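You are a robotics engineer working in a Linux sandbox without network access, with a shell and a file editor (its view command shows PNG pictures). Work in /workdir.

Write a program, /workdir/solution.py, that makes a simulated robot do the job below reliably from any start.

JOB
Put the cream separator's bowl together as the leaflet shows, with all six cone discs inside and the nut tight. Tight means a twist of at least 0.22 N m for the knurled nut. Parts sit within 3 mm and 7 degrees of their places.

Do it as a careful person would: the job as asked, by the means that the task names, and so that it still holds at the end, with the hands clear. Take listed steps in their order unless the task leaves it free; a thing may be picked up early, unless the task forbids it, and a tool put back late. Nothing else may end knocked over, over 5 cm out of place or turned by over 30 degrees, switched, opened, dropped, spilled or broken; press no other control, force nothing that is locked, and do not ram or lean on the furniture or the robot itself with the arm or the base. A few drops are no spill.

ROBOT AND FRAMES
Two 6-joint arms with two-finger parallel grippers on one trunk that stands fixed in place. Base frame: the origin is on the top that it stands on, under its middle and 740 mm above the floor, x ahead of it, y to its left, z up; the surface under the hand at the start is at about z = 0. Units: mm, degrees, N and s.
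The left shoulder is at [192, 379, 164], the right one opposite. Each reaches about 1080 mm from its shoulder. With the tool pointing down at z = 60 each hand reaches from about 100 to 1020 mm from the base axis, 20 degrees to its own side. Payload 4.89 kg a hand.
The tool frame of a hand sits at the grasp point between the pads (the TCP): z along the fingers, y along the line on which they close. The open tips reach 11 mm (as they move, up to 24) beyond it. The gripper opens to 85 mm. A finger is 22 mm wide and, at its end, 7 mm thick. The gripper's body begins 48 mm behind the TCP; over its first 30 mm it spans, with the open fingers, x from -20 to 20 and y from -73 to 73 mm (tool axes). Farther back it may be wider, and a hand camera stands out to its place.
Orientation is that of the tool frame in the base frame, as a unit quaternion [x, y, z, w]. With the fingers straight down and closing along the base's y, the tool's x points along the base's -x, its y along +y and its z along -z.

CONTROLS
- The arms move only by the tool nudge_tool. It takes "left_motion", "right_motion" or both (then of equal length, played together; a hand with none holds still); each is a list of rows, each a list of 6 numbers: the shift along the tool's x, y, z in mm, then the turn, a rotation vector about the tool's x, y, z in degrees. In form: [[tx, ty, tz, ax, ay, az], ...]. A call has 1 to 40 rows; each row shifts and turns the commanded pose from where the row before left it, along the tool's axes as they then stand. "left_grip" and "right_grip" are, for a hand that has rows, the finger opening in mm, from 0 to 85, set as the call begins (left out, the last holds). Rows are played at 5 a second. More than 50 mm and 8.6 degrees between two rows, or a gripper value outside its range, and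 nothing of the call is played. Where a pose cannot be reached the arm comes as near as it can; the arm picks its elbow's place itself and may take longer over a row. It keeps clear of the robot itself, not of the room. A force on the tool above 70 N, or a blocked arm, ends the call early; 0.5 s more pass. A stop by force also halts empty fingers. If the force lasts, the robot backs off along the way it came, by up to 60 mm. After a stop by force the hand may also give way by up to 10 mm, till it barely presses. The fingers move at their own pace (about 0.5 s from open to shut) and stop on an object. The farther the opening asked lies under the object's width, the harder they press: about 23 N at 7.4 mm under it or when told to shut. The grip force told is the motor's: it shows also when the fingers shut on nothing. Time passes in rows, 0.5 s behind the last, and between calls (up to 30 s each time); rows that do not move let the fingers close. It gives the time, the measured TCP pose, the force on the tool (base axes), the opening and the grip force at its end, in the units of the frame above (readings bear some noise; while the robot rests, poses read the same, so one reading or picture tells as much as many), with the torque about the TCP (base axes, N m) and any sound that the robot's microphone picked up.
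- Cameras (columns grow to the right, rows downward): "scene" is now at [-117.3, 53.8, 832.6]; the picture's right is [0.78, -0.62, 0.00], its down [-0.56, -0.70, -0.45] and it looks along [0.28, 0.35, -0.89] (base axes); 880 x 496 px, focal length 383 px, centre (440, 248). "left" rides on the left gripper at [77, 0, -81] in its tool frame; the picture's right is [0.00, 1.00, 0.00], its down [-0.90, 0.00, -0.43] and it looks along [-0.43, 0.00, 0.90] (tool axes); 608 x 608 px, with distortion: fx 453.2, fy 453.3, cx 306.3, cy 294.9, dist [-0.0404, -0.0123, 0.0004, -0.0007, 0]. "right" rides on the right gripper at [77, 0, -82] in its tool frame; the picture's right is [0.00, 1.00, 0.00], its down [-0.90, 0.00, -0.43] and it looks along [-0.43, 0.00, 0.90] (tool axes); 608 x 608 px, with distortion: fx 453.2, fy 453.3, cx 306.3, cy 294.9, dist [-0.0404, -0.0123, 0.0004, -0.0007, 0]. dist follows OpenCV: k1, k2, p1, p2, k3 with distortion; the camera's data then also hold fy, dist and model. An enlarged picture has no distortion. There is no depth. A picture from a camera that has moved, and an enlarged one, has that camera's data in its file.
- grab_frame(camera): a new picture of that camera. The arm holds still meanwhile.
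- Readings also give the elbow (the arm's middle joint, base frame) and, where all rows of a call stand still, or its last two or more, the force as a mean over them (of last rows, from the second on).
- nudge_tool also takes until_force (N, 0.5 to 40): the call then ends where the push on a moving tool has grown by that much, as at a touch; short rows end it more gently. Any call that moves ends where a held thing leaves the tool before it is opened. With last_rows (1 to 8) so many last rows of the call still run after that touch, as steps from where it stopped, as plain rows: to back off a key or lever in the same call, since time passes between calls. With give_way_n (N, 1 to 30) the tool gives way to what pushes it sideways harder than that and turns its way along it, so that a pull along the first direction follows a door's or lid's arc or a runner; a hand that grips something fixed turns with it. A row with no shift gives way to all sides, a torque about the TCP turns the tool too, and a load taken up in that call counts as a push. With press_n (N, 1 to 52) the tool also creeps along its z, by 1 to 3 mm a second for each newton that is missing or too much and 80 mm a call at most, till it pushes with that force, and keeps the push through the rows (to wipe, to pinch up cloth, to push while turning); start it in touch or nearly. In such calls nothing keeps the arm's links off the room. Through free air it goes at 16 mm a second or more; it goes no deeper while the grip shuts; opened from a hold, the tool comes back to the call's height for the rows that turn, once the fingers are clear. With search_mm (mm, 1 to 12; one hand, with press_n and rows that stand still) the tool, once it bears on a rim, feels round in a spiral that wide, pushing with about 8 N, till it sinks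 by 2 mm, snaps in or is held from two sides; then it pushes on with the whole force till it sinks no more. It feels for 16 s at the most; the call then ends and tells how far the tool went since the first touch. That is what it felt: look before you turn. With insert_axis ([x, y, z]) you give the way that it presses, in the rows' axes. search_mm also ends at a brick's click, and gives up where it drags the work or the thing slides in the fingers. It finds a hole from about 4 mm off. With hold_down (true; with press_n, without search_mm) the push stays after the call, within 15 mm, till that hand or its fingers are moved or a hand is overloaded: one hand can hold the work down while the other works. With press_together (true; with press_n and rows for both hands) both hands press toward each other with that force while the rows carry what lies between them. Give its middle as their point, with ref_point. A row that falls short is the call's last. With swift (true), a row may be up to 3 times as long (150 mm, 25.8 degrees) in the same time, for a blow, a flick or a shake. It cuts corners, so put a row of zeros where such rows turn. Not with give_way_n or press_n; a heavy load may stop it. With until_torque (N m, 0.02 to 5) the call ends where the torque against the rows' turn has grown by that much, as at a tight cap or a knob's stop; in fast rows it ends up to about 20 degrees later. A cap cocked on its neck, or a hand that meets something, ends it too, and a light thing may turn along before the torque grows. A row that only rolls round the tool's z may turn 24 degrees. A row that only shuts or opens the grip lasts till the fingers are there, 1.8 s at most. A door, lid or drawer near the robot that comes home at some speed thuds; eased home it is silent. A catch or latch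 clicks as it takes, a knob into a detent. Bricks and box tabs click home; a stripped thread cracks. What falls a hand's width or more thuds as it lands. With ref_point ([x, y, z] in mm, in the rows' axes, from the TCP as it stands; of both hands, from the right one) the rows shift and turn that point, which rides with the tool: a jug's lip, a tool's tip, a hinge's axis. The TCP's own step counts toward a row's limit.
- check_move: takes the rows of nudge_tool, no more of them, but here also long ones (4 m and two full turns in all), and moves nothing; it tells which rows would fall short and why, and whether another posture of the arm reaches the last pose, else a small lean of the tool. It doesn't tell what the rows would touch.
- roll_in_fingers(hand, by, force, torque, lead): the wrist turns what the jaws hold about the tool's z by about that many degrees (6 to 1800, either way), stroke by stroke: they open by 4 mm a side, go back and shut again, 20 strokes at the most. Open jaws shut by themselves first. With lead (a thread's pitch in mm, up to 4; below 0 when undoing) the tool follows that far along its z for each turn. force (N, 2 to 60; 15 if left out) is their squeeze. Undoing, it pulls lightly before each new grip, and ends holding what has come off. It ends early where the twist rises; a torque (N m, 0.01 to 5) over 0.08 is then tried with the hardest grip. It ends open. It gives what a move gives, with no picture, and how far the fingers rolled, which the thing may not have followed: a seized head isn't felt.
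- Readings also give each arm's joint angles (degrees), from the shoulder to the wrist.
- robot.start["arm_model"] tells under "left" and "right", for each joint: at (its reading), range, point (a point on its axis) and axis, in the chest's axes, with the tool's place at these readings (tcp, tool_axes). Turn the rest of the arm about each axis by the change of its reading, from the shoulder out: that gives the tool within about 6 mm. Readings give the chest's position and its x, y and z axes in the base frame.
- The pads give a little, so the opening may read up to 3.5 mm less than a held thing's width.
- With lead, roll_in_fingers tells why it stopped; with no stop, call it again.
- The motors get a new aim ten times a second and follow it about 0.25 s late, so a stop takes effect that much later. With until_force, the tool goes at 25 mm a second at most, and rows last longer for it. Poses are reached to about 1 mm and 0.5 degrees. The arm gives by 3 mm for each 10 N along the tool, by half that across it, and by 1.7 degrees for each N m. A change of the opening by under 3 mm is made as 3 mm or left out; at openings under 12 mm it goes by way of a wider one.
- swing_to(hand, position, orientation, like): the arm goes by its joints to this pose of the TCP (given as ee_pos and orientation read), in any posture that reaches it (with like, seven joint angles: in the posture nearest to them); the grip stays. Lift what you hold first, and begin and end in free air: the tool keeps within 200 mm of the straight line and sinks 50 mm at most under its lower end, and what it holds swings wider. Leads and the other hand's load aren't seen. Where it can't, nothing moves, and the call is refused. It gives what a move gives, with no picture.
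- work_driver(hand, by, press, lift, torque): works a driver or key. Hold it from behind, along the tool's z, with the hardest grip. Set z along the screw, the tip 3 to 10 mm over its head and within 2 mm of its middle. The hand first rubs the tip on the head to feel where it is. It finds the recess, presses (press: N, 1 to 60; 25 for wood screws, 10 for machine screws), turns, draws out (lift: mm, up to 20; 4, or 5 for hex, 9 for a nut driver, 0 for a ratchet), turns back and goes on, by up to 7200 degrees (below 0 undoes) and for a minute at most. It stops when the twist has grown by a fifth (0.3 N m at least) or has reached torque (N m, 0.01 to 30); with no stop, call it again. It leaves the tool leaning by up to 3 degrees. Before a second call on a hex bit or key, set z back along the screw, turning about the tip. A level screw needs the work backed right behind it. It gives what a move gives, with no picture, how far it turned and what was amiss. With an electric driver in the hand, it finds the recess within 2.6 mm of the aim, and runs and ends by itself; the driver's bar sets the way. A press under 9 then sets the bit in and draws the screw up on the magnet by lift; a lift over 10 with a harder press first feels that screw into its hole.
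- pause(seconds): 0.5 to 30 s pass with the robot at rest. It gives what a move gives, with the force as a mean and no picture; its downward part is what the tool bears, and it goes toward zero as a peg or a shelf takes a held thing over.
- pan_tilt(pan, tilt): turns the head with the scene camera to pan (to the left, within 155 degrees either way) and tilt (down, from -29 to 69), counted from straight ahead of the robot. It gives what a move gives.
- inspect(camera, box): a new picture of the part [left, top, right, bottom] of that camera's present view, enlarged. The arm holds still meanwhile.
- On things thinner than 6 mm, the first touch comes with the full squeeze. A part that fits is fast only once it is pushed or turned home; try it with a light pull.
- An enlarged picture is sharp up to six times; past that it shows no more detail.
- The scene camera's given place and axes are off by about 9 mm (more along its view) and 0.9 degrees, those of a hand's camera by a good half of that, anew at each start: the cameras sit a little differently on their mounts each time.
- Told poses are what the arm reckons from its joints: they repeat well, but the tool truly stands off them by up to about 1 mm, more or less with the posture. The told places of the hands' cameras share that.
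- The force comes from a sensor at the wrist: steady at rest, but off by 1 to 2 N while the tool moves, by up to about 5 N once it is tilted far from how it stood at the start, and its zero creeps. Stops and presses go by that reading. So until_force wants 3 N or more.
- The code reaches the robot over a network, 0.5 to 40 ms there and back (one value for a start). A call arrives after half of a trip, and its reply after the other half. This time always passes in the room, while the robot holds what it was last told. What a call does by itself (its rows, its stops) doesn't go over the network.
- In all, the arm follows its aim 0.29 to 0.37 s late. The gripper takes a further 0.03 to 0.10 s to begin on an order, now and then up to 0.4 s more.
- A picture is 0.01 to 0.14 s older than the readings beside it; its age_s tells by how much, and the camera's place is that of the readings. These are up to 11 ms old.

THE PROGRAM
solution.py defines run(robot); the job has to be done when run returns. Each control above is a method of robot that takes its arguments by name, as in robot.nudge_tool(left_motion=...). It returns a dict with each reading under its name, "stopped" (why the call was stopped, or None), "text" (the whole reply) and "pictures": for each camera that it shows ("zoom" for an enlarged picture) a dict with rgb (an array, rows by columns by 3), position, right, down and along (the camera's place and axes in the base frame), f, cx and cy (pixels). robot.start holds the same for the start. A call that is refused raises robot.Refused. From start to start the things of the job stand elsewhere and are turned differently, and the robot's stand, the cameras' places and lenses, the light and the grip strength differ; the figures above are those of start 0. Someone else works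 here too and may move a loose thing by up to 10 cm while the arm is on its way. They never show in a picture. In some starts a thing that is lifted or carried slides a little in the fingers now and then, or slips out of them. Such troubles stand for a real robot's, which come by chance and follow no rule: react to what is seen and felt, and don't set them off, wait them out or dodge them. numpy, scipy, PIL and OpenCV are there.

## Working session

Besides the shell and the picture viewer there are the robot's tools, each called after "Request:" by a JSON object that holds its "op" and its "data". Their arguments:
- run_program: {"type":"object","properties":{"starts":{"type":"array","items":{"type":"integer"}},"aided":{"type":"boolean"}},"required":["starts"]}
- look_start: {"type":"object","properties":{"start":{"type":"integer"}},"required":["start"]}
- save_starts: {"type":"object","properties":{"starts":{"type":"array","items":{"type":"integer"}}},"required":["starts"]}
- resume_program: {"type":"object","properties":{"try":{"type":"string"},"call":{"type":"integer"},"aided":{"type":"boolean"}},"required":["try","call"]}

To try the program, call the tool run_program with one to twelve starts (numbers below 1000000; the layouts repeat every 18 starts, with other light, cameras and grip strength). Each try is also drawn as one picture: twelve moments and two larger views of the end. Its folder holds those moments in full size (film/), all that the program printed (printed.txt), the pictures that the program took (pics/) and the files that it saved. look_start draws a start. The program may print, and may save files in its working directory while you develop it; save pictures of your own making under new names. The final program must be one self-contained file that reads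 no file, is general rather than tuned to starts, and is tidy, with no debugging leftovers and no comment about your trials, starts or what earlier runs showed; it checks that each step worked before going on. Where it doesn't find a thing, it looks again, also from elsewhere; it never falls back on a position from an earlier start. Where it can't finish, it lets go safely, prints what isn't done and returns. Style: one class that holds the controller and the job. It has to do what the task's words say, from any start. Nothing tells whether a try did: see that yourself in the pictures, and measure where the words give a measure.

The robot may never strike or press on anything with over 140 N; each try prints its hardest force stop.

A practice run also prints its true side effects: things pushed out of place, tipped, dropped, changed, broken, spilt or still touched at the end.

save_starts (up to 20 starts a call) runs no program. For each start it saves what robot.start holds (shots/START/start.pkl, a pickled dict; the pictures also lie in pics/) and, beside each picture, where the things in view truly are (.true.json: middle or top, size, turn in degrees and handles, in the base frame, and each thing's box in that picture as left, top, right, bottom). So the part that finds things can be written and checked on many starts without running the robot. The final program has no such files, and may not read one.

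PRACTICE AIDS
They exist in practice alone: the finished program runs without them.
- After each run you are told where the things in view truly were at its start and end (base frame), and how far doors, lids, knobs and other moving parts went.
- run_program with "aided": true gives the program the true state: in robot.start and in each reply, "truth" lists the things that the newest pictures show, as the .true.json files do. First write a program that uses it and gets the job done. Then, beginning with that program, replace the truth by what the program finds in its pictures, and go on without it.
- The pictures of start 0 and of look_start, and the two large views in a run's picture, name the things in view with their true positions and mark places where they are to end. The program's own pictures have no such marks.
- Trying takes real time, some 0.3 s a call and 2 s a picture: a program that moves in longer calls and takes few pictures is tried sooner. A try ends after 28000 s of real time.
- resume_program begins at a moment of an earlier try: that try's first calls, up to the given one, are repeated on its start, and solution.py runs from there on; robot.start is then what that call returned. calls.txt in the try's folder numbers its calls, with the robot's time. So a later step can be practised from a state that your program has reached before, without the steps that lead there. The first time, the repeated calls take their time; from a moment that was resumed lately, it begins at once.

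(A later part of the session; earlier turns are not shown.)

Request:
{"op": "run_program", "data": {"starts": [234,235,236,239,244,245,246,249], "aided": true}}

```text
start 234: the program ran to its end; ended at 248 s after 120 calls; force stops 0; side effects: sb nut on the floor; sb core was dropped, not set down; sb nut was dropped, not set down; picture: runs/029_start234/film.png
truly, at the start (base frame, mm): separator bowl base middle [309.0, 484.0, 52.0], turned 132.0 degrees; cone disc middle [345.0, 382.0, 36.0], turned -135.0 degrees; cone disc middle [413.0, 450.0, 36.0], turned -124.0 degrees; cone disc middle [481.0, 518.0, 36.0], turned -113.0 degrees; cone disc middle [413.0, 314.0, 36.0], turned -102.0 degrees; cone disc middle [481.0, 382.0, 36.0], turned -91.0 degrees; cone disc middle [549.0, 450.0, 36.0], turned -80.0 degrees; disc carrier middle [134.0, 245.0, 25.0], turned -168.0 degrees; top disc middle [259.0, 308.0, 17.0], turned 35.0 degrees; sealing ring middle [247.0, 120.0, 17.0], turned -135.0 degrees; bowl hood middle [52.0, 127.0, 36.0], turned -164.0 degrees; knurled nut middle [170.0, 46.0, 8.0], turned -113.0 degrees; leaflet middle [534.0, 48.0, 133.0], turned -150.0 degrees
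truly, at the end (base frame, mm): separator bowl base middle [309.0, 485.0, 52.0], turned 132.0 degrees; cone disc middle [403.0, 560.0, 10.0], turned 77.0 degrees; cone disc middle [412.0, 449.0, 39.0], turned -116.0 degrees; cone disc middle [481.0, 518.0, 36.0], turned -113.0 degrees; cone disc middle [413.0, 314.0, 36.0], turned -102.0 degrees; cone disc middle [481.0, 382.0, 36.0], turned -91.0 degrees; cone disc middle [549.0, 450.0, 36.0], turned -80.0 degrees; disc carrier middle [229.0, 557.0, 25.0], turned -160.0 degrees; top disc middle [283.0, 410.0, 21.0], turned -140.0 degrees; sealing ring middle [325.0, 485.0, 22.0], turned -166.0 degrees; bowl hood middle [358.0, 447.0, 55.0], turned -24.0 degrees
top disc off 14 ([-24.0, -74.0, 21.0], 117)
nut off 14 ([-2157.0, 1096.0, -724.0], 90)
disc carrier off 26 ([-80.0, 72.0, 25.0], 0)
cone disc off 31 ([53.0, -16.0, 22.0], 172)
sealing ring off 9 ([9.0, 4.0, 32.0], 9)
hood off 45 ([49.0, -38.0, 55.0], 14)
calls 120 pics 38 sim 247.8 real 419 cpu 36 mem 267

start 235: the program ran to its end; ended at 223 s after 105 calls; force stops 0; side effects: none; picture: runs/029_start235/film.png
truly, at the start (base frame, mm): separator bowl base middle [323.0, 203.0, 52.0], turned 59.0 degrees; cone disc middle [345.0, 382.0, 36.0], turned -135.0 degrees; cone disc middle [413.0, 450.0, 36.0], turned -124.0 degrees; cone disc middle [481.0, 518.0, 36.0], turned -113.0 degrees; cone disc middle [413.0, 314.0, 36.0], turned -102.0 degrees; cone disc middle [481.0, 382.0, 36.0], turned -91.0 degrees; cone disc middle [549.0, 450.0, 36.0], turned -80.0 degrees; disc carrier middle [255.0, 295.0, 25.0], turned -175.0 degrees; top disc middle [135.0, 248.0, 17.0], turned 105.0 degrees; sealing ring middle [247.0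, 120.0, 17.0], turned -135.0 degrees; bowl hood middle [239.0, -40.0, 36.0], turned -52.0 degrees; knurled nut middle [103.0, 57.0, 8.0], turned 106.0 degrees; leaflet middle [603.0, 153.0, 133.0], turned -153.0 degrees
truly, at the end (base frame, mm): separator bowl base middle [323.0, 203.0, 52.0], turned 60.0 degrees; cone disc middle [345.0, 382.0, 36.0], turned -135.0 degrees; cone disc middle [413.0, 450.0, 36.0], turned -124.0 degrees; cone disc middle [481.0, 518.0, 36.0], turned -113.0 degrees; cone disc middle [412.0, 315.0, 39.0], turned -17.0 degrees; cone disc middle [481.0, 382.0, 36.0], turned -91.0 degrees; cone disc middle [549.0, 450.0, 36.0], turned -80.0 degrees; disc carrier middle [350.0, 293.0, 21.0], turned 167.0 degrees; top disc middle [301.0, 337.0, 17.0], turned -108.0 degrees; sealing ring middle [350.0, 205.0, 23.0], turned 42.0 degrees; bowl hood middle [324.0, 145.0, 50.0], turned -22.0 degrees; knurled nut middle [264.0, 221.0, 16.0], turned -119.0 degrees
top disc off 44 ([6.0, 112.0, 17.0], 180)
nut off 28 ([-59.0, 18.0, 16.0], 90)
disc carrier off 29 ([27.0, 90.0, 21.0], 123)
cone disc RuntimeError('the cone disc is no longer where it was seen')
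sealing ring off 8 ([20.0, -0.0, 20.0], 25)
hood off 50 ([1.0, -58.0, 50.0], 29)
calls 105 pics 33 sim 222.8 real 373 cpu 32 mem 455

start 236: the program ran to its end; ended at 213 s after 111 calls; force stops 0; side effects: none; picture: runs/029_start236/film.png
truly, at the start (base frame, mm): separator bowl base middle [108.0, 95.0, 52.0], turned 65.0 degrees; cone disc middle [224.0, 164.0, 36.0], turned -90.0 degrees; cone disc middle [224.0, 260.0, 36.0], turned -79.0 degrees; cone disc middle [320.0, 164.0, 36.0], turned -57.0 degrees; cone disc middle [320.0, 260.0, 36.0], turned -46.0 degrees; cone disc middle [320.0, 356.0, 36.0], turned -35.0 degrees; disc carrier middle [343.0, 71.0, 25.0], turned 173.0 degrees; top disc middle [169.0, -68.0, 17.0], turned 176.0 degrees; sealing ring middle [340.0, -90.0, 17.0], turned -90.0 degrees; bowl hood middle [323.0, -244.0, 36.0], turned -3.0 degrees; knurled nut middle [226.0, 63.0, 8.0], turned -47.0 degrees; leaflet middle [588.0, 76.0, 133.0], turned -77.0 degrees
truly, at the end (base frame, mm): separator bowl base middle [107.0, 94.0, 52.0], turned 66.0 degrees; cone disc middle [-55.0, 204.0, 10.0], turned 154.0 degrees; cone disc middle [224.0, 260.0, 36.0], turned -79.0 degrees; cone disc middle [224.0, 356.0, 36.0], turned -68.0 degrees; cone disc middle [320.0, 164.0, 36.0], turned -57.0 degrees; cone disc middle [320.0, 260.0, 36.0], turned -46.0 degrees; cone disc middle [320.0, 356.0, 36.0], turned -35.0 degrees; disc carrier middle [150.0, 165.0, 17.0], turned 131.0 degrees; top disc middle [181.0, -12.0, 21.0], turned -101.0 degrees; sealing ring middle [200.0, -8.0, 3.0], turned 74.0 degrees; bowl hood middle [181.0, -12.0, 41.0], turned 7.0 degrees; knurled nut middle [49.0, 68.0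, 8.0], turned -179.0 degrees
top disc off 56 ([-36.0, -39.0, 30.0], 94)
nut off 12 ([-58.0, -26.0, 8.0], 0)
disc carrier off 28 ([21.0, 60.0, 25.0], 141)
cone disc off 55 ([-162.0, 110.0, 10.0], 0)
sealing ring off 39 ([63.0, -69.0, 3.0], 0)
hood off 50 ([74.0, -106.0, 41.0], 0)
       ~~~~~^^
  File "solution.py", line 1614, in run
    for h in HANDS: s.park(h,(s.bowl.pose[None,:3,3]+200*UP,np.array([250.])))
                    ~~~~~~^^^^^^^^^^^^^^^^^^^^^^^^^^^^^^^^^^^^^^^^^^^^^^^^^^^^
  File "solution.py", line 907, in park
    self.follow(hand, path)
    ~~~~~~~~~~~^^^^^^^^^^^^
  File "solution.py", line 875, in follow
    self.move(hand, *poses[:-2], *(ending or poses[-1:]))
    ~~~~~~~~~^^^^^^^^^^^^^^^^^^^^^^^^^^^^^^^^^^^^^^^^^^^^
  File "solution.py", line 747, in move
    raise RuntimeError(f'the {hand} hand fell short')
RuntimeError: the left hand fell short

calls 111 pics 35 sim 212.5 real 379 cpu 37 mem 273

start 239: the program ran to its end; ended at 224 s after 114 calls; force stops 0; side effects: none; picture: runs/029_start239/film.png
truly, at the start (base frame, mm): separator bowl base middle [342.0, 220.0, 52.0], turned -148.0 degrees; cone disc middle [345.0, 382.0, 36.0], turned -135.0 degrees; cone disc middle [413.0, 450.0, 36.0], turned -124.0 degrees; cone disc middle [481.0, 518.0, 36.0], turned -113.0 degrees; cone disc middle [413.0, 314.0, 36.0], turned -102.0 degrees; cone disc middle [481.0, 382.0, 36.0], turned -91.0 degrees; cone disc middle [549.0, 450.0, 36.0], turned -80.0 degrees; disc carrier middle [163.0, 175.0, 25.0], turned 104.0 degrees; top disc middle [79.0, 281.0, 17.0], turned -165.0 degrees; sealing ring middle [247.0, 120.0, 17.0], turned -135.0 degrees; bowl hood middle [112.0, 57.0, 36.0], turned -14.0 degrees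; knurled nut middle [199.0, -31.0, 8.0], turned 160.0 degrees; leaflet middle [505.0, 40.0, 133.0], turned -130.0 degrees
truly, at the end (base frame, mm): separator bowl base middle [342.0, 220.0, 52.0], turned -148.0 degrees; cone disc middle [385.0, 254.0, 27.0], turned -176.0 degrees; cone disc middle [413.0, 450.0, 36.0], turned -124.0 degrees; cone disc middle [481.0, 518.0, 36.0], turned -113.0 degrees; cone disc middle [413.0, 314.0, 36.0], turned -102.0 degrees; cone disc middle [481.0, 382.0, 36.0], turned -91.0 degrees; cone disc middle [549.0, 450.0, 36.0], turned -80.0 degrees; disc carrier middle [240.0, 234.0, 17.0], turned -2.0 degrees; top disc middle [79.0, 281.0, 17.0], turned -165.0 degrees; sealing ring middle [289.0, 219.0, 26.0], turned 156.0 degrees; bowl hood middle [283.0, 107.0, 43.0], turned -72.0 degrees; knurled nut middle [123.0, 112.0, 8.0], turned -51.0 degrees
top disc RuntimeError('the views of the base do not agree')
nut off 17 ([-219.0, -108.0, 8.0], 0)
disc carrier off 22 ([-101.0, 14.0, 17.0], 113)
cone disc off 50 ([43.0, 34.0, 27.0], 14)
sealing ring off 51 ([-53.0, -0.0, 26.0], 1)
hood off 51 ([-59.0, -113.0, 43.0], 129)
calls 114 pics 38 sim 224.1 real 401 cpu 39 mem 309

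start 244: the program ran to its end; ended at 224 s after 113 calls; force stops 0; side effects: sb nut is still touched; picture: runs/029_start244/film.png
truly, at the start (base frame, mm): separator bowl base middle [273.0, 19.0, 52.0], turned 5.0 degrees; cone disc middle [224.0, 164.0, 36.0], turned -90.0 degrees; cone disc middle [224.0, 260.0, 36.0], turned -79.0 degrees; cone disc middle [320.0, 164.0, 36.0], turned -57.0 degrees; cone disc middle [320.0, 260.0, 36.0], turned -46.0 degrees; cone disc middle [320.0, 356.0, 36.0], turned -35.0 degrees; disc carrier middle [184.0, -111.0, 25.0], turned 48.0 degrees; top disc middle [139.0, 37.0, 17.0], turned -113.0 degrees; sealing ring middle [340.0, -90.0, 17.0], turned -90.0 degrees; bowl hood middle [372.0, -333.0, 36.0], turned 42.0 degrees; knurled nut middle [282.0, -205.0, 8.0], turned 55.0 degrees; leaflet middle [575.0, 122.0, 133.0], turned -76.0 degrees
truly, at the end (base frame, mm): separator bowl base middle [272.0, 22.0, 52.0], turned 5.0 degrees; cone disc middle [224.0, 164.0, 36.0], turned -90.0 degrees; cone disc middle [224.0, 260.0, 36.0], turned -79.0 degrees; cone disc middle [224.0, 356.0, 36.0], turned -68.0 degrees; cone disc middle [306.0, 95.0, 10.0], turned 56.0 degrees; cone disc middle [320.0, 260.0, 36.0], turned -46.0 degrees; cone disc middle [320.0, 356.0, 36.0], turned -35.0 degrees; disc carrier middle [171.0, -39.0, 17.0], turned 124.0 degrees; top disc middle [199.0, 71.0, 17.0], turned -111.0 degrees; sealing ring middle [267.0, 36.0, 23.0], turned -18.0 degrees; bowl hood middle [276.0, 14.0, 79.0], turned 109.0 degrees; knurled nut middle [63.0, -4.0, 18.0], turned -148.0 degrees
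top disc RuntimeError('the fingers shut on 0 mm, not on the top disc')
nut off 13 ([-212.0, -23.0, 18.0], 104)
disc carrier off 27 ([-103.0, -58.0, 17.0], 113)
cone disc off 19 ([32.0, 76.0, 10.0], 180)
sealing ring off 12 ([11.0, -10.0, 21.0], 19)
hood off 27 ([2.0, -5.0, 79.0], 48)
calls 113 pics 37 sim 223.7 real 417 cpu 42 mem 266

start 245: the program ran to its end; ended at 260 s after 141 calls; force stops 0; side effects: none; picture: runs/029_start245/film.png
truly, at the start (base frame, mm): separator bowl base middle [310.0, 240.0, 52.0], turned 28.0 degrees; cone disc middle [345.0, 382.0, 36.0], turned -135.0 degrees; cone disc middle [413.0, 450.0, 36.0], turned -124.0 degrees; cone disc middle [481.0, 518.0, 36.0], turned -113.0 degrees; cone disc middle [413.0, 314.0, 36.0], turned -102.0 degrees; cone disc middle [481.0, 382.0, 36.0], turned -91.0 degrees; cone disc middle [549.0, 450.0, 36.0], turned -80.0 degrees; top disc middle [133.0, 76.0, 17.0], turned -117.0 degrees; sealing ring middle [247.0, 120.0, 17.0], turned -135.0 degrees; bowl hood middle [257.0, -69.0, 36.0], turned -109.0 degrees; knurled nut middle [164.0, 225.0, 8.0], turned 19.0 degrees; leaflet middle [574.0, 120.0, 133.0], turned -130.0 degrees
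truly, at the end (base frame, mm): 
top disc off 20 ([-43.0, 47.0, 21.0], 117)
nut off 39 None
disc carrier off 38 None
cone disc off 38 None
sealing ring off 50 ([-46.0, -20.0, 23.0], 7)
hood off 30 None
calls 141 pics 46 sim 260.4 real 424 cpu 48 mem 416

start 246: the program ran to its end; ended at 254 s after 131 calls; force stops 0; side effects: none; picture: runs/029_start246/film.png
truly, at the start (base frame, mm): separator bowl base middle [290.0, 284.0, 52.0], turned -131.0 degrees; cone disc middle [345.0, 382.0, 36.0], turned -135.0 degrees; cone disc middle [413.0, 450.0, 36.0], turned -124.0 degrees; cone disc middle [481.0, 518.0, 36.0], turned -113.0 degrees; cone disc middle [413.0, 314.0, 36.0], turned -102.0 degrees; cone disc middle [481.0, 382.0, 36.0], turned -91.0 degrees; cone disc middle [549.0, 450.0, 36.0], turned -80.0 degrees; disc carrier middle [141.0, 253.0, 25.0], turned -73.0 degrees; top disc middle [349.0, 175.0, 17.0], turned -154.0 degrees; sealing ring middle [247.0, 120.0, 17.0], turned -135.0 degrees; bowl hood middle [161.0, -13.0, 36.0], turned 92.0 degrees; leaflet middle [506.0, 54.0, 133.0], turned -139.0 degrees
truly, at the end (base frame, mm): 
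top disc off 30 ([28.0, -217.0, 17.0], 0)
nut off 16 None
disc carrier off 45 None
cone disc off 34 None
sealing ring off 54 None
hood off 19 None
calls 131 pics 42 sim 254.1 real 441 cpu 48 mem 408

start 249: the program ran to its end; ended at 261 s after 125 calls; force stops 0; side effects: none; picture: runs/029_start249/film.png
truly, at the start (base frame, mm): separator bowl base middle [324.0, 227.0, 52.0], turned 154.0 degrees; cone disc middle [345.0, 382.0, 36.0], turned -135.0 degrees; cone disc middle [413.0, 450.0, 36.0], turned -124.0 degrees; cone disc middle [481.0, 518.0, 36.0], turned -113.0 degrees; cone disc middle [413.0, 314.0, 36.0], turned -102.0 degrees; cone disc middle [481.0, 382.0, 36.0], turned -91.0 degrees; cone disc middle [549.0, 450.0, 36.0], turned -80.0 degrees; disc carrier middle [466.0, 212.0, 25.0], turned -155.0 degrees; top disc middle [264.0, -12.0, 17.0], turned -166.0 degrees; sealing ring middle [247.0, 120.0, 17.0], turned -135.0 degrees; bowl hood middle [193.0, 296.0, 36.0], turned -179.0 degrees; knurled nut middle [122.0, 234.0, 8.0], turned -46.0 degrees; leaflet middle [579.0, 106.0, 133.0], turned -136.0 degrees
truly, at the end (base frame, mm): separator bowl base middle [325.0, 225.0, 52.0], turned 154.0 degrees; cone disc middle [345.0, 382.0, 36.0], turned -135.0 degrees; cone disc middle [413.0, 450.0, 36.0], turned -124.0 degrees; cone disc middle [481.0, 518.0, 36.0], turned -113.0 degrees; cone disc middle [414.0, 252.0, 15.0], turned 156.0 degrees; cone disc middle [481.0, 382.0, 36.0], turned -91.0 degrees; cone disc middle [549.0, 450.0, 36.0], turned -80.0 degrees; disc carrier middle [490.0, 270.0, 25.0], turned -160.0 degrees; top disc middle [390.0, 112.0, 21.0], turned -95.0 degrees; sealing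 ring middle [295.0, 192.0, 17.0], turned -86.0 degrees; bowl hood middle [382.0, 670.0, 40.0], turned -119.0 degrees; knurled nut middle [109.0, 275.0, 16.0], turned -23.0 degrees
top disc off 16 ([66.0, -115.0, 21.0], 117)
nut off 47 ([-215.0, 48.0, 16.0], 90)
disc carrier RuntimeError('the fingers shut on 0 mm, not on the disc carrier')
cone disc off 21 ([89.0, 27.0, 15.0], 157)
sealing ring off 39 ([-22.0, -13.0, 52.0], 64)
hood off 45 ([57.0, 445.0, 40.0], 90)
calls 125 pics 42 sim 260.7 real 441 cpu 54 mem 516
```

```bash
cd /workdir; cut -c1-220 runs/028_start221/log.txt >/dev/null; grep -A45 -m1 CALIBRATE runs/029_start239/log.txt | grep -v "  #" | cut -c1-200 | head -60; grep "solve err" runs/029_*/log.txt | awk 'NR%2==0' | cut -c1-80; tail -22 runs/029_start236/log.txt | head -10 | cut -c1-330
```

```text
CALIBRATE right
PLAN right False [[36, 17, 80, 97, 90, 36], [51, 23, 74, 97, 90, 26], [55, 27, 80, 106, 90, 25]] 0.3s
      fit base [347.1 226.2 -10.4] lean 0.7 sup 0.80 like 0.83
      fit base [347.1 226.2 -10.4] lean 0.7 sup 0.80 like 0.83
      fit base [342.1 222.6   0. ] lean 0.0 sup 0.48 like 0.71
LOCATE base [342.1 222.6   0. ] lean 0.0 yaw 0.0 | err [ 0.1  2.6 -0.5] tilt 0 
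      fit base [349.7 218.9 -10.8] lean 0.3 sup 0.84 like 0.89
      fit base [350.3 218.7 -11.2] lean 5.2 sup 0.63 like 0.73
      fit base [348. 220.   0.] lean 0.0 sup 0.42 like 0.75
LOCATE base [348. 220.   0.] lean 0.0 yaw -0.0 | err [ 6.   0.  -0.5] tilt 0 
      fit base [349.8 218.4 -10.5] lean 0.6 sup 0.82 like 0.80
      fit base [349.8 218.4 -10.5] lean 0.5 sup 0.83 like 0.81
      fit base [345.8 220.3   0. ] lean 0.0 sup 0.58 like 0.75
LOCATE base [345.8 220.3   0. ] lean 0.0 yaw -0.0 | err [ 3.8  0.3 -0.5] tilt 0 
      fit base [343.8 228.4 -11. ] lean 0.6 sup 0.91 like 0.85
      fit base [342.9 229.1  -9.5] lean 6.5 sup 0.55 like 0.74
      fit base [343.  226.2   0. ] lean 0.0 sup 0.54 like 0.80
LOCATE base [343.  226.2   0. ] lean 0.0 yaw -0.0 | err [ 1.   6.2 -0.5] tilt 0 
      fit base [343.2 227.5 -10.7] lean 0.4 sup 0.82 like 0.86
      fit base [340.5 222.9  -0.6] lean 0.4 sup 0.56 like 0.78
      fit base [340.  222.5   0. ] lean 0.0 sup 0.46 like 0.78
LOCATE base [340.  222.5   0. ] lean 0.0 yaw 0.0 | err [-2.   2.5 -0.5] tilt 0 
      fit base [334.3 221.4 -11.1] lean 0.5 sup 0.89 like 0.85
      fit base [333.5 221.6 -11.2] lean 7.8 sup 0.61 like 0.65
      fit base [336.  220.7   0. ] lean 0.0 sup 0.50 like 0.75
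LOCATE base [336.  220.7   0. ] lean 0.0 yaw 0.0 | err [-6.   0.7 -0.5] tilt 0 
      fit base [334.  222.  -10.3] lean 0.5 sup 0.86 like 0.90
      fit base [334.1 222.  -10.3] lean 0.5 sup 0.87 like 0.90
      fit base [335.3 221.1   0. ] lean 0.0 sup 0.46 like 0.85
LOCATE base [335.3 221.1   0. ] lean 0.0 yaw 0.0 | err [-6.7  1.1 -0.5] tilt 0 
      fit base [349.7 219.  -10.8] lean 0.0 sup 0.80 like 0.89
      fit base [349.6 218.5 -10.3] lean 0.0 sup 0.77 like 0.80
runs/029_start234/log.txt:   solve err 0.28 [258.8 308.4  -0. ]
runs/029_start235/log.txt:   solve err 0.27 [255.4 295.7   0. ]
runs/029_start236/log.txt:   solve err 0.34 [343.3  70.5   0. ]
runs/029_start239/log.txt:   solve err 1.49 [341.8 219.9  -0. ]
runs/029_start239/log.txt:   solve err 0.23 [341.9 220.2  -0. ]
runs/029_start244/log.txt:   solve err 0.28 [ 183.8 -110.9   -0. ]
runs/029_start245/log.txt:   solve err 0.11 [310.4 240.2   0. ]
runs/029_start245/log.txt:   solve err 0.17 [257.  -68.8   0. ]
runs/029_start246/log.txt:   solve err 0.14 [290.4 284.2   0. ]
runs/029_start246/log.txt:   solve err 0.23 [160.5 -12.9  -0. ]
runs/029_start249/log.txt:   solve err 0.17 [323.8 226.5  -0. ]
runs/029_start249/log.txt:   solve err 0.28 [325.3 225.5  -0. ]
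  #108 t200.8 (3) r rows10  [108.1, 94.9, 225.2] [ 70.   4. 104. 108.  90.  65.] F [0.2, -1.0, -1.4] Tz 0.0 w 53.2 0.1  
  #109 pic35 (1) right 
PLAN right True [[70, 4, 104, 108, 90, 65], [74, -4, 87, 83, 90, 48], [80, -30, 90, 60, 90, 65], [96, -30, 90, 60, 90, 0]] 0.1s
  #110 t208.2 (8) r rows30  [-98.0, -208.7, 485.6] [ 96. -30.  90.  60.  90.   0.] F [0.2, -0.6, -0.7] Tz 0.0 w 53.2 0.1  
PLAN left True [[15, -12, 103, 90, 90, 0], [85, 13, 72, 86, 90, 0]] 0.0s
  #111 t212.5 (5) l rows19  [6.9, -175.6, 364.3] [82. 12. 73. 86. 90.  0.] F [-0.2, 0.2, -0.5] Tz 0.01 w 85.0 0.2  
Traceback (most recent call last):
  File "solution.py", line 1597, in run
    try: d.run()
         ~~~~~^^
```

```bash
cd /workdir; ls; wc -l src/*.py; cat build.sh
```

```text
__pycache__
allfake.sh
bowl.py
build.sh
calib.pkl
debug.py
dev.py
exp.py
fake.py
geo.py
kin.py
layouts.pkl
lib.py
meas.py
mklayouts.py
mont.py
off.py
old
pics
res.pkl
runs
shots
solution.py
src
start0
stats.py
views.pkl
vis.py
   82 src/p1_geo.py
  317 src/p2_vision.py
   68 src/p2b_room.py
  183 src/p3_arm.py
  885 src/p4_job.py
 1535 total
#!/bin/bash
# build.sh final -> solution.py is the finished program ; build.sh debug -> solution.py wraps it for aided runs
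cd /workdir; cat src/p1_geo.py src/p2_vision.py src/p2b_room.py src/p3_arm.py src/p4_job.py > bowl.py
if [ "$1" = final ]; then cp bowl.py solution.py; else cat bowl.py debug.py > solution.py; fi
python3 -m py_compile solution.py
```

```bash
cd /workdir; cat src/p1_geo.py src/p2_vision.py
```

```text
"""Puts a cream separator's bowl together with two arms: ring, carrier, six discs, top disc, hood and nut.

The parts are found by fitting their edges to the pictures. Each one is measured again in the fingers, set on the
spindle under a force guard and checked in its seat. Moves are planned round the room with a model of both arms.
Units are mm, degrees and N; poses are 4x4 matrices in the base frame.
"""
from contextlib import suppress
from itertools import chain
from types import SimpleNamespace as Record

import cv2
import numpy as np
from scipy.optimize import least_squares
from scipy.sparse.csgraph import dijkstra
from scipy.spatial.distance import cdist
from scipy.spatial.transform import Rotation

# ------------------------------------------------------------------------------------------------------ geometry

UP = np.array([0.0, 0.0, 1.0])


def frame(position=(0, 0, 0), turn=(0, 0, 0)):
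    """A pose from a position and a rotation vector."""
    pose = np.eye(4)
    pose[:3, :3] = Rotation.from_rotvec(turn, degrees=True).as_matrix()
    pose[:3, 3] = position
    return pose


def upright(position, yaw=0.0):
    return frame(position, (0, 0, yaw))


def raised(pose, height):
    return frame(height * UP) @ pose


def apply(pose, points):
    return points @ pose[:3, :3].T + pose[:3, 3]


def inverse(pose):
    return np.linalg.inv(pose)


def turn_of(pose):
    return Rotation.from_matrix(pose[:3, :3]).as_rotvec(degrees=True)


def yaw_of(pose):
    return np.degrees(np.arctan2(pose[1, 0], pose[0, 0]))


def lean_of(pose):
    return np.degrees(np.arccos(np.clip(pose[2, 2], -1, 1)))


def apart(first, second):
    """The level distance between two poses."""
    return np.linalg.norm(first[:2, 3] - second[:2, 3])


def heading(degrees):
    """Level unit vectors for these azimuths."""
    angle = np.radians(degrees)
    return np.stack([np.cos(angle), np.sin(angle), 0 * angle], axis=-1)


def unit(vectors):
    return vectors / (np.linalg.norm(vectors, axis=-1, keepdims=True) + 1e-12)


def wrap(angle, period=360.0):
    return (angle + period / 2) % period - period / 2


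def grid(*axes):
    """Every combination of the values along the axes, one to a row."""
    return np.stack(np.meshgrid(*axes, indexing='ij'), axis=-1).reshape(-1, len(axes)).astype(float)


# ----------------------------------------------------------------------------------------------------- the parts

CELL = 0.25   # grain of the parts' cross sections


def turned_part(name, colour, section, rims, face, limbs=(), hexagons=(), tilts=(0, -15, -25), rests=(0,), **grip):
    """A part with its cross section (radius, height), of whose corners the rims show as circles and the limbs as
    outlines up to the next corner. Hexagons are (apothem, height); face is a circle that shows the colour."""
    solid = np.zeros((int(110 / CELL), int(45 / CELL)), np.uint8)
    cv2.fillPoly(solid, [np.round(np.array(section) / CELL).astype(np.int32)], 1)
    radius, height = np.max(section, axis=0)
    bulk = [(np.nonzero(solid[int(low / CELL):])[1].max() * CELL, low + height / 4) for low in height * np.arange(4) / 4]
    return Record(name=name, colour=colour, face=face, hexagons=hexagons, radius=radius, height=height, bulk=bulk,
                  section=np.array(section),
                  rims=[section[i] for i in rims], limbs=[(section[i], section[i + 1]) for i in limbs],
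                  solid=cv2.erode(solid, np.ones((3, 3), np.uint8)), tilts=tilts, rests=rests, **grip)


# Handling: the part's point `hold` is taken by the pads' point `pad` (across the finger, back from its tip), where it
# is `width` thick, with the tool at one of the `tilts`. `rests` are the heights at which it may wait on the bench.
BASE = turned_part(
    'base', 'steel', [(0, 0), (43, 0), (43, 13.8), (33.5, 14), (33.5, 19), (31.3, 24), (5.8, 24), (5.8, 101.5),
                      (5, 103), (0, 103)], rims=[2, 3, 5, 8], limbs=[6], face=(20, 24),
    hold=(0, 0, 60), pad=(0, 12), width=12)
RING = turned_part(
    'sealing ring', 'red', [(34.1, 0), (42, 0), (42, 4.4), (41.4, 5), (34.1, 5)], rims=[0, 2, 4], face=(38, 5),
    hold=(0, 38, 2.0), pad=(-7.8, 3.2), width=8, tilts=(45,), rests=(14, 0))
CARRIER = turned_part(
    'disc carrier', 'brass', [(6.5, 0), (29, 0), (29, 1.4), (14.8, 17), (9.4, 17), (9.4, 45), (7.8, 49), (6.5, 49)],
    rims=[2, 3, 7], limbs=[2], hexagons=[(7.8, 49), (9.5, 17)], face=(22, 9.2),
    hold=(0, 0, 34.5), pad=(0, 12), width=19)
DISC = turned_part(
    'cone disc', 'steel', [(28, 0), (31, 0), (31, 2), (16, 19.1), (9.9, 19.1), (9.9, 16), (15, 16)],
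    rims=[2, 3], limbs=[2], hexagons=[(9.9, 19.1)], face=(23.5, 10.6),
    hold=(0, 0, 1), pad=(0, 4), width=62, rests=(27, 12, 0))
TOP_DISC = turned_part(
    'top disc', 'blue', [(28, 0), (31, 0), (31, 2), (16, 19.2), (15, 19.2), (15, 32.5), (14.5, 33), (11.7, 33),
                         (11.7, 16)], rims=[2, 5, 7], limbs=[2, 4], face=(23.5, 10.6),
    hold=(0, 0, 27), pad=(0, 6), width=30)
HOOD = turned_part(
    'hood', 'steel', [(35, 0), (42, 0), (42, 3.1), (37.8, 3.1), (37.8, 36), (20.4, 56), (20.4, 71), (19.5, 72),
                      (6.7, 72), (6.7, 67), (18, 56), (35, 35)], rims=[2, 4, 5, 6, 8], limbs=[3, 4, 5], face=(13, 72),
    hold=(0, 0, 64.5), pad=(0, 7.5), width=41)
NUT = turned_part(
    'nut', 'brass', [(6.3, 0), (17, 0.5), (17.3, 13.5), (16.4, 15), (6.3, 15)], rims=[1, 3, 4], face=(11, 15),
    hold=(0, 0, 9), pad=(0, 6), width=34)
PARTS = (BASE, RING, CARRIER, DISC, TOP_DISC, HOOD, NUT)

# The leaflet's steps: each part with the height of its foot in the finished bowl.
STEPS = [(RING, 14.0), (CARRIER, 24.0), *((DISC, 26.0 + 3.8 * index) for index in range(6)), (TOP_DISC, 49.0),
         (HOOD, 19.0), (NUT, 91.0)]
LEAFLET = Record(half_width=210.0, half_depth=97.0, height=265.0)


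def tip_reach(opening):
    """How far the fingertips stand out beyond the TCP at this opening."""
    return np.sqrt(57.0 ** 2 - (opening / 2 - 5) ** 2) - 32


def bowl_after(count):
    """The base with the parts of the first steps on it, as one part."""
    bowl = Record(**vars(BASE))
    for part, foot in STEPS[:count]:
        bowl.rims = bowl.rims + [(r, z + foot) for r, z in part.rims]
        bowl.limbs = bowl.limbs + [((r0, z0 + foot), (r1, z1 + foot)) for (r0, z0), (r1, z1) in part.limbs]
        bowl.bulk = bowl.bulk + [(r, top + foot) for r, top in part.bulk]
        bowl.solid = bowl.solid | np.roll(part.solid, round(foot / CELL), axis=0)
        bowl.hold = (0, 0, np.clip(foot + part.height + 14, bowl.hold[2], 100))
        if part is RING or part is HOOD:
            bowl.colour, bowl.face = part.colour, (part.face[0], part.face[1] + foot)
    return bowl


BOWLS = [bowl_after(count) for count in range(len(STEPS) + 1)]


def guide_of(bowl, part):
    """The bowl with only the edges of what guides a part on: the carrier's hexagon for a disc, else the spindle."""
    if part is DISC:
        return Record(**{**vars(bowl), 'rims': [(6.5, 73)], 'limbs': [], 'hexagons': [(7.8, 73), (9.5, 69)]})
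    return Record(**{**vars(bowl), 'rims': BASE.rims[-1:], 'limbs': BASE.limbs})


def cylinders_round(part, pose):
    """Standing cylinders (x, y, radius, top) that enclose a part."""
    return [(*pose[:2, 3], radius, pose[2, 3] + top) for radius, top in part.bulk]


def stand_under(part, pose):
    """Standing cylinders that enclose the board, and for a disc the peg, on which a part waits."""
    x, y, height = pose[:3, 3]
    if part.rests[0] == 0 or abs(height - part.rests[0]) > 3:
        return []
    return [(x, y, 62, 13), (x, y, 14, 47)] if part is DISC else [(x, y, 62, 13)]


def spheres_round(part, pose):
    """Spheres (x, y, z, radius) round the foot of a part."""
    centres = apply(pose, (part.radius - 6) * heading(np.arange(0, 360, 45)) + 8 * UP)
    return np.c_[centres, np.full(8, 12.0)]


def gap_to_leaflet(points, pose):
    across, depth, height = np.moveaxis(abs(apply(inverse(pose), points)), -1, 0)
    slope = np.arctan2(LEAFLET.half_depth, LEAFLET.height)
    face = (depth - LEAFLET.half_depth) * np.cos(slope) + height * np.sin(slope)
    return np.max([across - LEAFLET.half_width, face, height - LEAFLET.height], axis=0)


# -------------------------------------------------------------------------------------------------------- vision

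def make_view(picture, pose=None, tool=None, opening=None):
    """A picture with its camera's pose and, for a hand's camera, with that hand's pose and opening."""
    if pose is None:
        pose = np.eye(4)
        pose[:3] = np.c_[picture['right'], picture['down'], picture['along'], picture['position']]
    image = picture['rgb'].astype(np.float32)
    gain = 90 / max(np.median(image), 40)
    image *= gain
    return Record(image=image, smooth=cv2.GaussianBlur(image, (0, 0), 0.8), size=np.array(image.shape[1::-1]),
                  pose=pose, f=picture['f'], centre=np.array([picture['cx'], picture['cy']]) - 0.5,
                  glare=245 * gain, tool=tool, opening=opening, fields={})


def project(view, points):
    local = (points - view.pose[:3, 3]) @ view.pose[:3, :3]
    return local[..., :2] / np.maximum(local[..., 2:], 1e-3) * view.f + view.centre


def pixels_per_mm(view, point):
    return view.f / max((point - view.pose[:3, 3]) @ view.pose[:3, 2], 1.0)


def in_picture(view, points, border=4):
    pixels = project(view, points)
    return np.all((pixels > border) & (pixels < view.size - 1 - border), axis=-1)


def pick(view, layer, points):
    """The values of a picture-sized layer where the points show."""
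    pixels = np.rint(project(view, points).clip(0, view.size - 1)).astype(int)
    return layer[pixels[..., 1], pixels[..., 0]]


def behind_spheres(eye, points, centres, radii):
    """Which points the spheres hide from the eye."""
    rays, depths, hidden = unit(points - eye), np.linalg.norm(points - eye, axis=1), np.zeros(len(points), bool)
    for centre, radius in zip(centres - eye, radii):
        along = rays @ centre
        hidden |= (centre @ centre - along ** 2 < radius ** 2) & (along > 0) & (along < depths)
    return hidden


def in_sight(view, points, solids):
    """Which points the camera sees past the solids (pairs of part and pose) and past its own fingers."""
    eye = view.pose[:3, 3]
    seen = in_picture(view, points)
    rays = points[:, None] + unit(eye - points)[:, None] * np.arange(1.0, 130, 0.8)[:, None]
    for part, pose in solids:
        local = apply(inverse(pose), rays)
        column = (np.hypot(local[..., 0], local[..., 1]) / CELL + 0.5).astype(int)
        row = np.floor(local[..., 2] / CELL + 0.5).astype(int)
        rows, columns = part.solid.shape
        seen &= ~((row > 0) & part.solid[row.clip(0, rows - 1), column.clip(0, columns - 1)]).any(axis=1)
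    if view.tool is not None:
        depths = np.minimum(np.arange(60.0, 150, 2), np.linalg.norm(points - eye, axis=1)[:, None])
        x, y, z = np.moveaxis(apply(inverse(view.tool), eye + unit(points - eye)[:, None] * depths[..., None]), -1, 0)
        out, back = abs(y) - view.opening / 2, tip_reach(view.opening) - z
        seen &= ~((abs(x) < 13) & (back > -2) & (out > -1) & (out < 10 + 0.6 * back)).any(axis=1)
    return seen


def outline(part, eye, spacing):
    """Points and tangents along a part's edges as seen from the eye, all in the part's own frame."""
    points, tangents = [], []
    for radius, height in part.rims:
        angles = np.linspace(0, 360, int(12 + 22 * np.sqrt(radius) / spacing), endpoint=False)
        points.append(radius * heading(angles) + height * UP)
        tangents.append(heading(angles + 90))
    for apothem, height in part.hexagons:
        angles, along = grid(np.arange(0, 360, 60), np.linspace(-0.45, 0.45, 2 + int(8 / spacing))).T
        points.append(apothem * (heading(angles) + along[:, None] * heading(angles + 90)) + height * UP)
        tangents.append(heading(angles + 90))
    for (r0, z0), (r1, z1) in part.limbs:
        cosine = (r0 + (r1 - r0) / (z1 - z0) * (eye[2] - z0)) / (np.hypot(*eye[:2]) + 1e-9)
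        if abs(cosine) < 0.9:
            for side in heading(np.degrees(np.arctan2(eye[1], eye[0]) + np.arccos(cosine) * np.array([-1, 1]))):
                low, high = r0 * side + z0 * UP, r1 * side + z1 * UP
                shares = np.linspace(0.15, 0.85, 2 + int((z1 - z0) / spacing / 3))[:, None]
                points.append(low + shares * (high - low))
                tangents.append(0 * shares + unit(high - low))
    return np.vstack(points), np.vstack(tangents)


def edges_in_sight(view, part, pose, others=(), spacing=1.5):
    """The visible edge points of a part, in its own frame, with their normals in the picture."""
    points, tangents = outline(part, apply(inverse(pose), view.pose[:3, 3]), spacing)
    seen = in_sight(view, apply(pose, points), [(part, pose), *others])
    points, tangents = points[seen], tangents[seen]
    along = unit(project(view, apply(pose, points + 0.1 * tangents)) - project(view, apply(pose, points)))
    return points, along[:, ::-1] * [1, -1]


def edge_field(view, blur):
    """Per pixel, the direction of the colour edge as a doubled angle, of length near 1 where it is distinct."""
    blur = max(1, round(blur))
    if blur not in view.fields:
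        image = cv2.GaussianBlur(view.image, (0, 0), max(0.6, blur / 3))
        gx, gy = cv2.Scharr(image, -1, 1, 0) / 32, cv2.Scharr(image, -1, 0, 1) / 32
        xx, yy, xy = (cv2.GaussianBlur(g.sum(axis=2), (0, 0), blur) for g in (gx * gx, gy * gy, gx * gy))
        view.fields[blur] = (xx - yy + 2j * xy) / (xx + yy + 6.0 / blur)
    return view.fields[blur]


def match(view, part, typical, poses, tolerance, others=()):
    """How well a part's edges, chosen for a typical pose, lie on edges of the picture at each of the poses."""
    points, normals = edges_in_sight(view, part, typical, others, spacing=max(1.5, 2 * tolerance))
    field = edge_field(view, tolerance * pixels_per_mm(view, typical[:3, 3]))
    wanted = (normals[:, 0] - 1j * normals[:, 1]) ** 2 / max(len(points), 1)
    return np.concatenate([pick(view, field, points @ some[:, :3, :3].transpose(0, 2, 1) + some[:, None, :3, 3]) @ wanted
                           for some in np.array_split(poses, 1 + len(poses) // 1000)]).real


def nearest_edges(view, pixels, normals, reach):
    """For each pixel, the offset along its normal to the likeliest edge, and that edge's contrast."""
    offsets = np.arange(-np.ceil(reach) - 2, np.ceil(reach) + 2.1, 0.5)
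    samples = (pixels[:, None] + normals[:, None] * offsets[:, None]).astype(np.float32)
    profile = cv2.remap(view.smooth, samples, None, cv2.INTER_LINEAR, borderMode=cv2.BORDER_REPLICATE)
    slope = np.linalg.norm(profile[:, 4:] - profile[:, :-4], axis=2) / 2
    before, here, after = slope[:, :-2], slope[:, 1:-1], slope[:, 2:]
    peaks = np.where((here >= before) & (here > after), here, 0)
    best = (np.sqrt(peaks.clip(0, 25)) * np.exp(-0.7 * (offsets[3:-3] / reach) ** 2)).argmax(axis=1)
    before, here, after, contrast = (values[np.arange(len(best)), best] for values in (before, here, after, peaks))
    shift = 0.25 * (before - after) / np.minimum(before - 2 * here + after, -1e-6)
    return offsets[3:-3][best] + shift.clip(-0.5, 0.5), contrast


def refine(view, part, pose, free, others=(), reaches=(2.0, 1.2, 0.7, 0.45, 0.45)):
    """Fits the free ones of a part's three shifts and three turns to the edges; gives its pose and the share met."""
    ways = np.eye(6)[list(free)]
    nudges = [frame(0.01 * way[:3], 0.01 * way[3:]) for way in ways]
    for reach in reaches:
        if reach >= min(1.0, reaches[0]):
            points, normals = edges_in_sight(view, part, pose, others)
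        if len(points) < 25:
            return pose, 0.0
        scale = pixels_per_mm(view, pose[:3, 3])
        pixels = project(view, apply(pose, points))
        offsets, contrast = nearest_edges(view, pixels, normals, max(1.5, reach * scale))
        slopes = np.stack([((project(view, apply(pose @ nudge, points)) - pixels) * normals).sum(axis=1) / 0.01
                           for nudge in nudges], axis=1)
        step = np.zeros(len(ways))
        for _ in range(4):
            weights = contrast / (contrast + 4) / (1 + ((offsets - slopes @ step) / max(0.6, 0.4 * reach * scale)) ** 2)
            step = np.linalg.solve(slopes.T * weights @ slopes + 0.02 * scale ** 2 * np.eye(len(ways)),
                                   slopes.T * weights @ offsets)
        pose = pose @ frame(step @ ways[:, :3], step @ ways[:, 3:])
    met = (abs(offsets - slopes @ step) < max(0.7, 0.25 * scale)) & (contrast > 2.0)
    return pose, float(met.mean())


def fit(view, part, guess, spread, others=(), pivot=(0, 0, 0)):
    """The part's best pose within spread (three shifts, two turns about the pivot) of a guess, and its support."""
    free = list(np.flatnonzero(spread))
    draws = np.random.default_rng(0).uniform(-1, 1, (3000, 5)) * spread
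    draws[0] = 0
    changes = np.tile(np.eye(4), (len(draws), 1, 1))
    changes[:, :3, :3] = Rotation.from_rotvec(np.c_[draws[:, 3:], np.zeros(len(draws))], degrees=True).as_matrix()
    changes[:, :3, 3] = draws[:, :3] + pivot - changes[:, :3, :3] @ np.array(pivot, float)
    poses = guess @ changes
    scores = match(view, part, guess, poses, 1.2, others)
    fits = [refine(view, part, pose, free, others) for pose in (guess, *poses[np.argsort(-scores)[:2]])]
    pose, support = max(fits, key=lambda result: result[1])
    if part.hexagons:
        spun = [pose @ upright((0, 0, 0), yaw) for yaw in range(-30, 30, 3)]
        pose = max(spun, key=lambda trial: match(view, part, trial, trial[None], 0.3, others)[0])
        pose, support = refine(view, part, pose, free + [5], others, reaches=(0.8, 0.5, 0.4, 0.4))
    return pose, support


def has_colour(view, part, pose):
    """Whether the picture could show the part's own colour where its face would be. Metal may mirror or glare."""
    points = apply(pose, part.face[0] * heading(np.arange(0, 360, 15)) + part.face[1] * UP)
    seen = points[in_sight(view, points, [(part, pose)])]
    red, green, blue = np.median(pick(view, view.smooth, seen), axis=0) if len(seen) else np.zeros(3)
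    return {'blue': blue > 1.25 * red, 'red': red > 1.9 * green, 'steel': 0.75 * blue < red < 2.0 * blue,
            'brass': 1.7 * blue < red < 1.9 * green or green > view.glare > blue}[part.colour]


def likeness(view, part, pose, others=()):
    return match(view, part, pose, pose[None], 0.6, others)[0]


def detect(view, parts):
    """The parts that may stand upright in a picture, best first, as records of part, pose and score."""
    eye, found = view.pose[:3, 3], []
    for part in parts:
        extent = np.vstack([part.radius * heading(np.arange(0, 360, 45)), part.height * UP])
        for height in part.rests:
            reach = (eye[2] - height) / max(-view.pose[2, 2], 0.3)
            step = max(2.0, 3.0 * view.f / reach)
            columns, rows = np.arange(0, view.size[0], step), np.arange(0, view.size[1], step)
            rays = np.c_[(grid(columns, rows) - view.centre) / view.f, np.ones(len(columns) * len(rows))]
            rays = rays @ view.pose[:3, :3].T
            poses = np.tile(np.eye(4), (len(rays), 1, 1))
            poses[:, :3, 3] = eye + rays * (height - eye[2]) / np.minimum(rays[:, 2:], -0.3)
            typical = poses[len(columns) // 2 * len(rows) + len(rows) // 2]
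            scores = match(view, part, typical, poses, 2.0).reshape(len(columns), len(rows))
            peaks = np.flatnonzero((scores == cv2.dilate(scores, np.ones((11, 11)))) & (scores > 0.35))
            for pose in poses[peaks[np.argsort(-scores.flat[peaks])[:10]]]:
                if in_picture(view, apply(pose, extent)).all() and has_colour(view, part, pose):
                    pose = refine(view, part, pose, (0, 1), reaches=(3.0, 2.0, 1.0, 0.7))[0]
                    doubt = 0.0 if height == part.rests[0] else 0.06
                    found.append(Record(part=part, pose=pose, score=likeness(view, part, pose) - doubt))
    return sorted(found, key=lambda thing: -thing.score)
```

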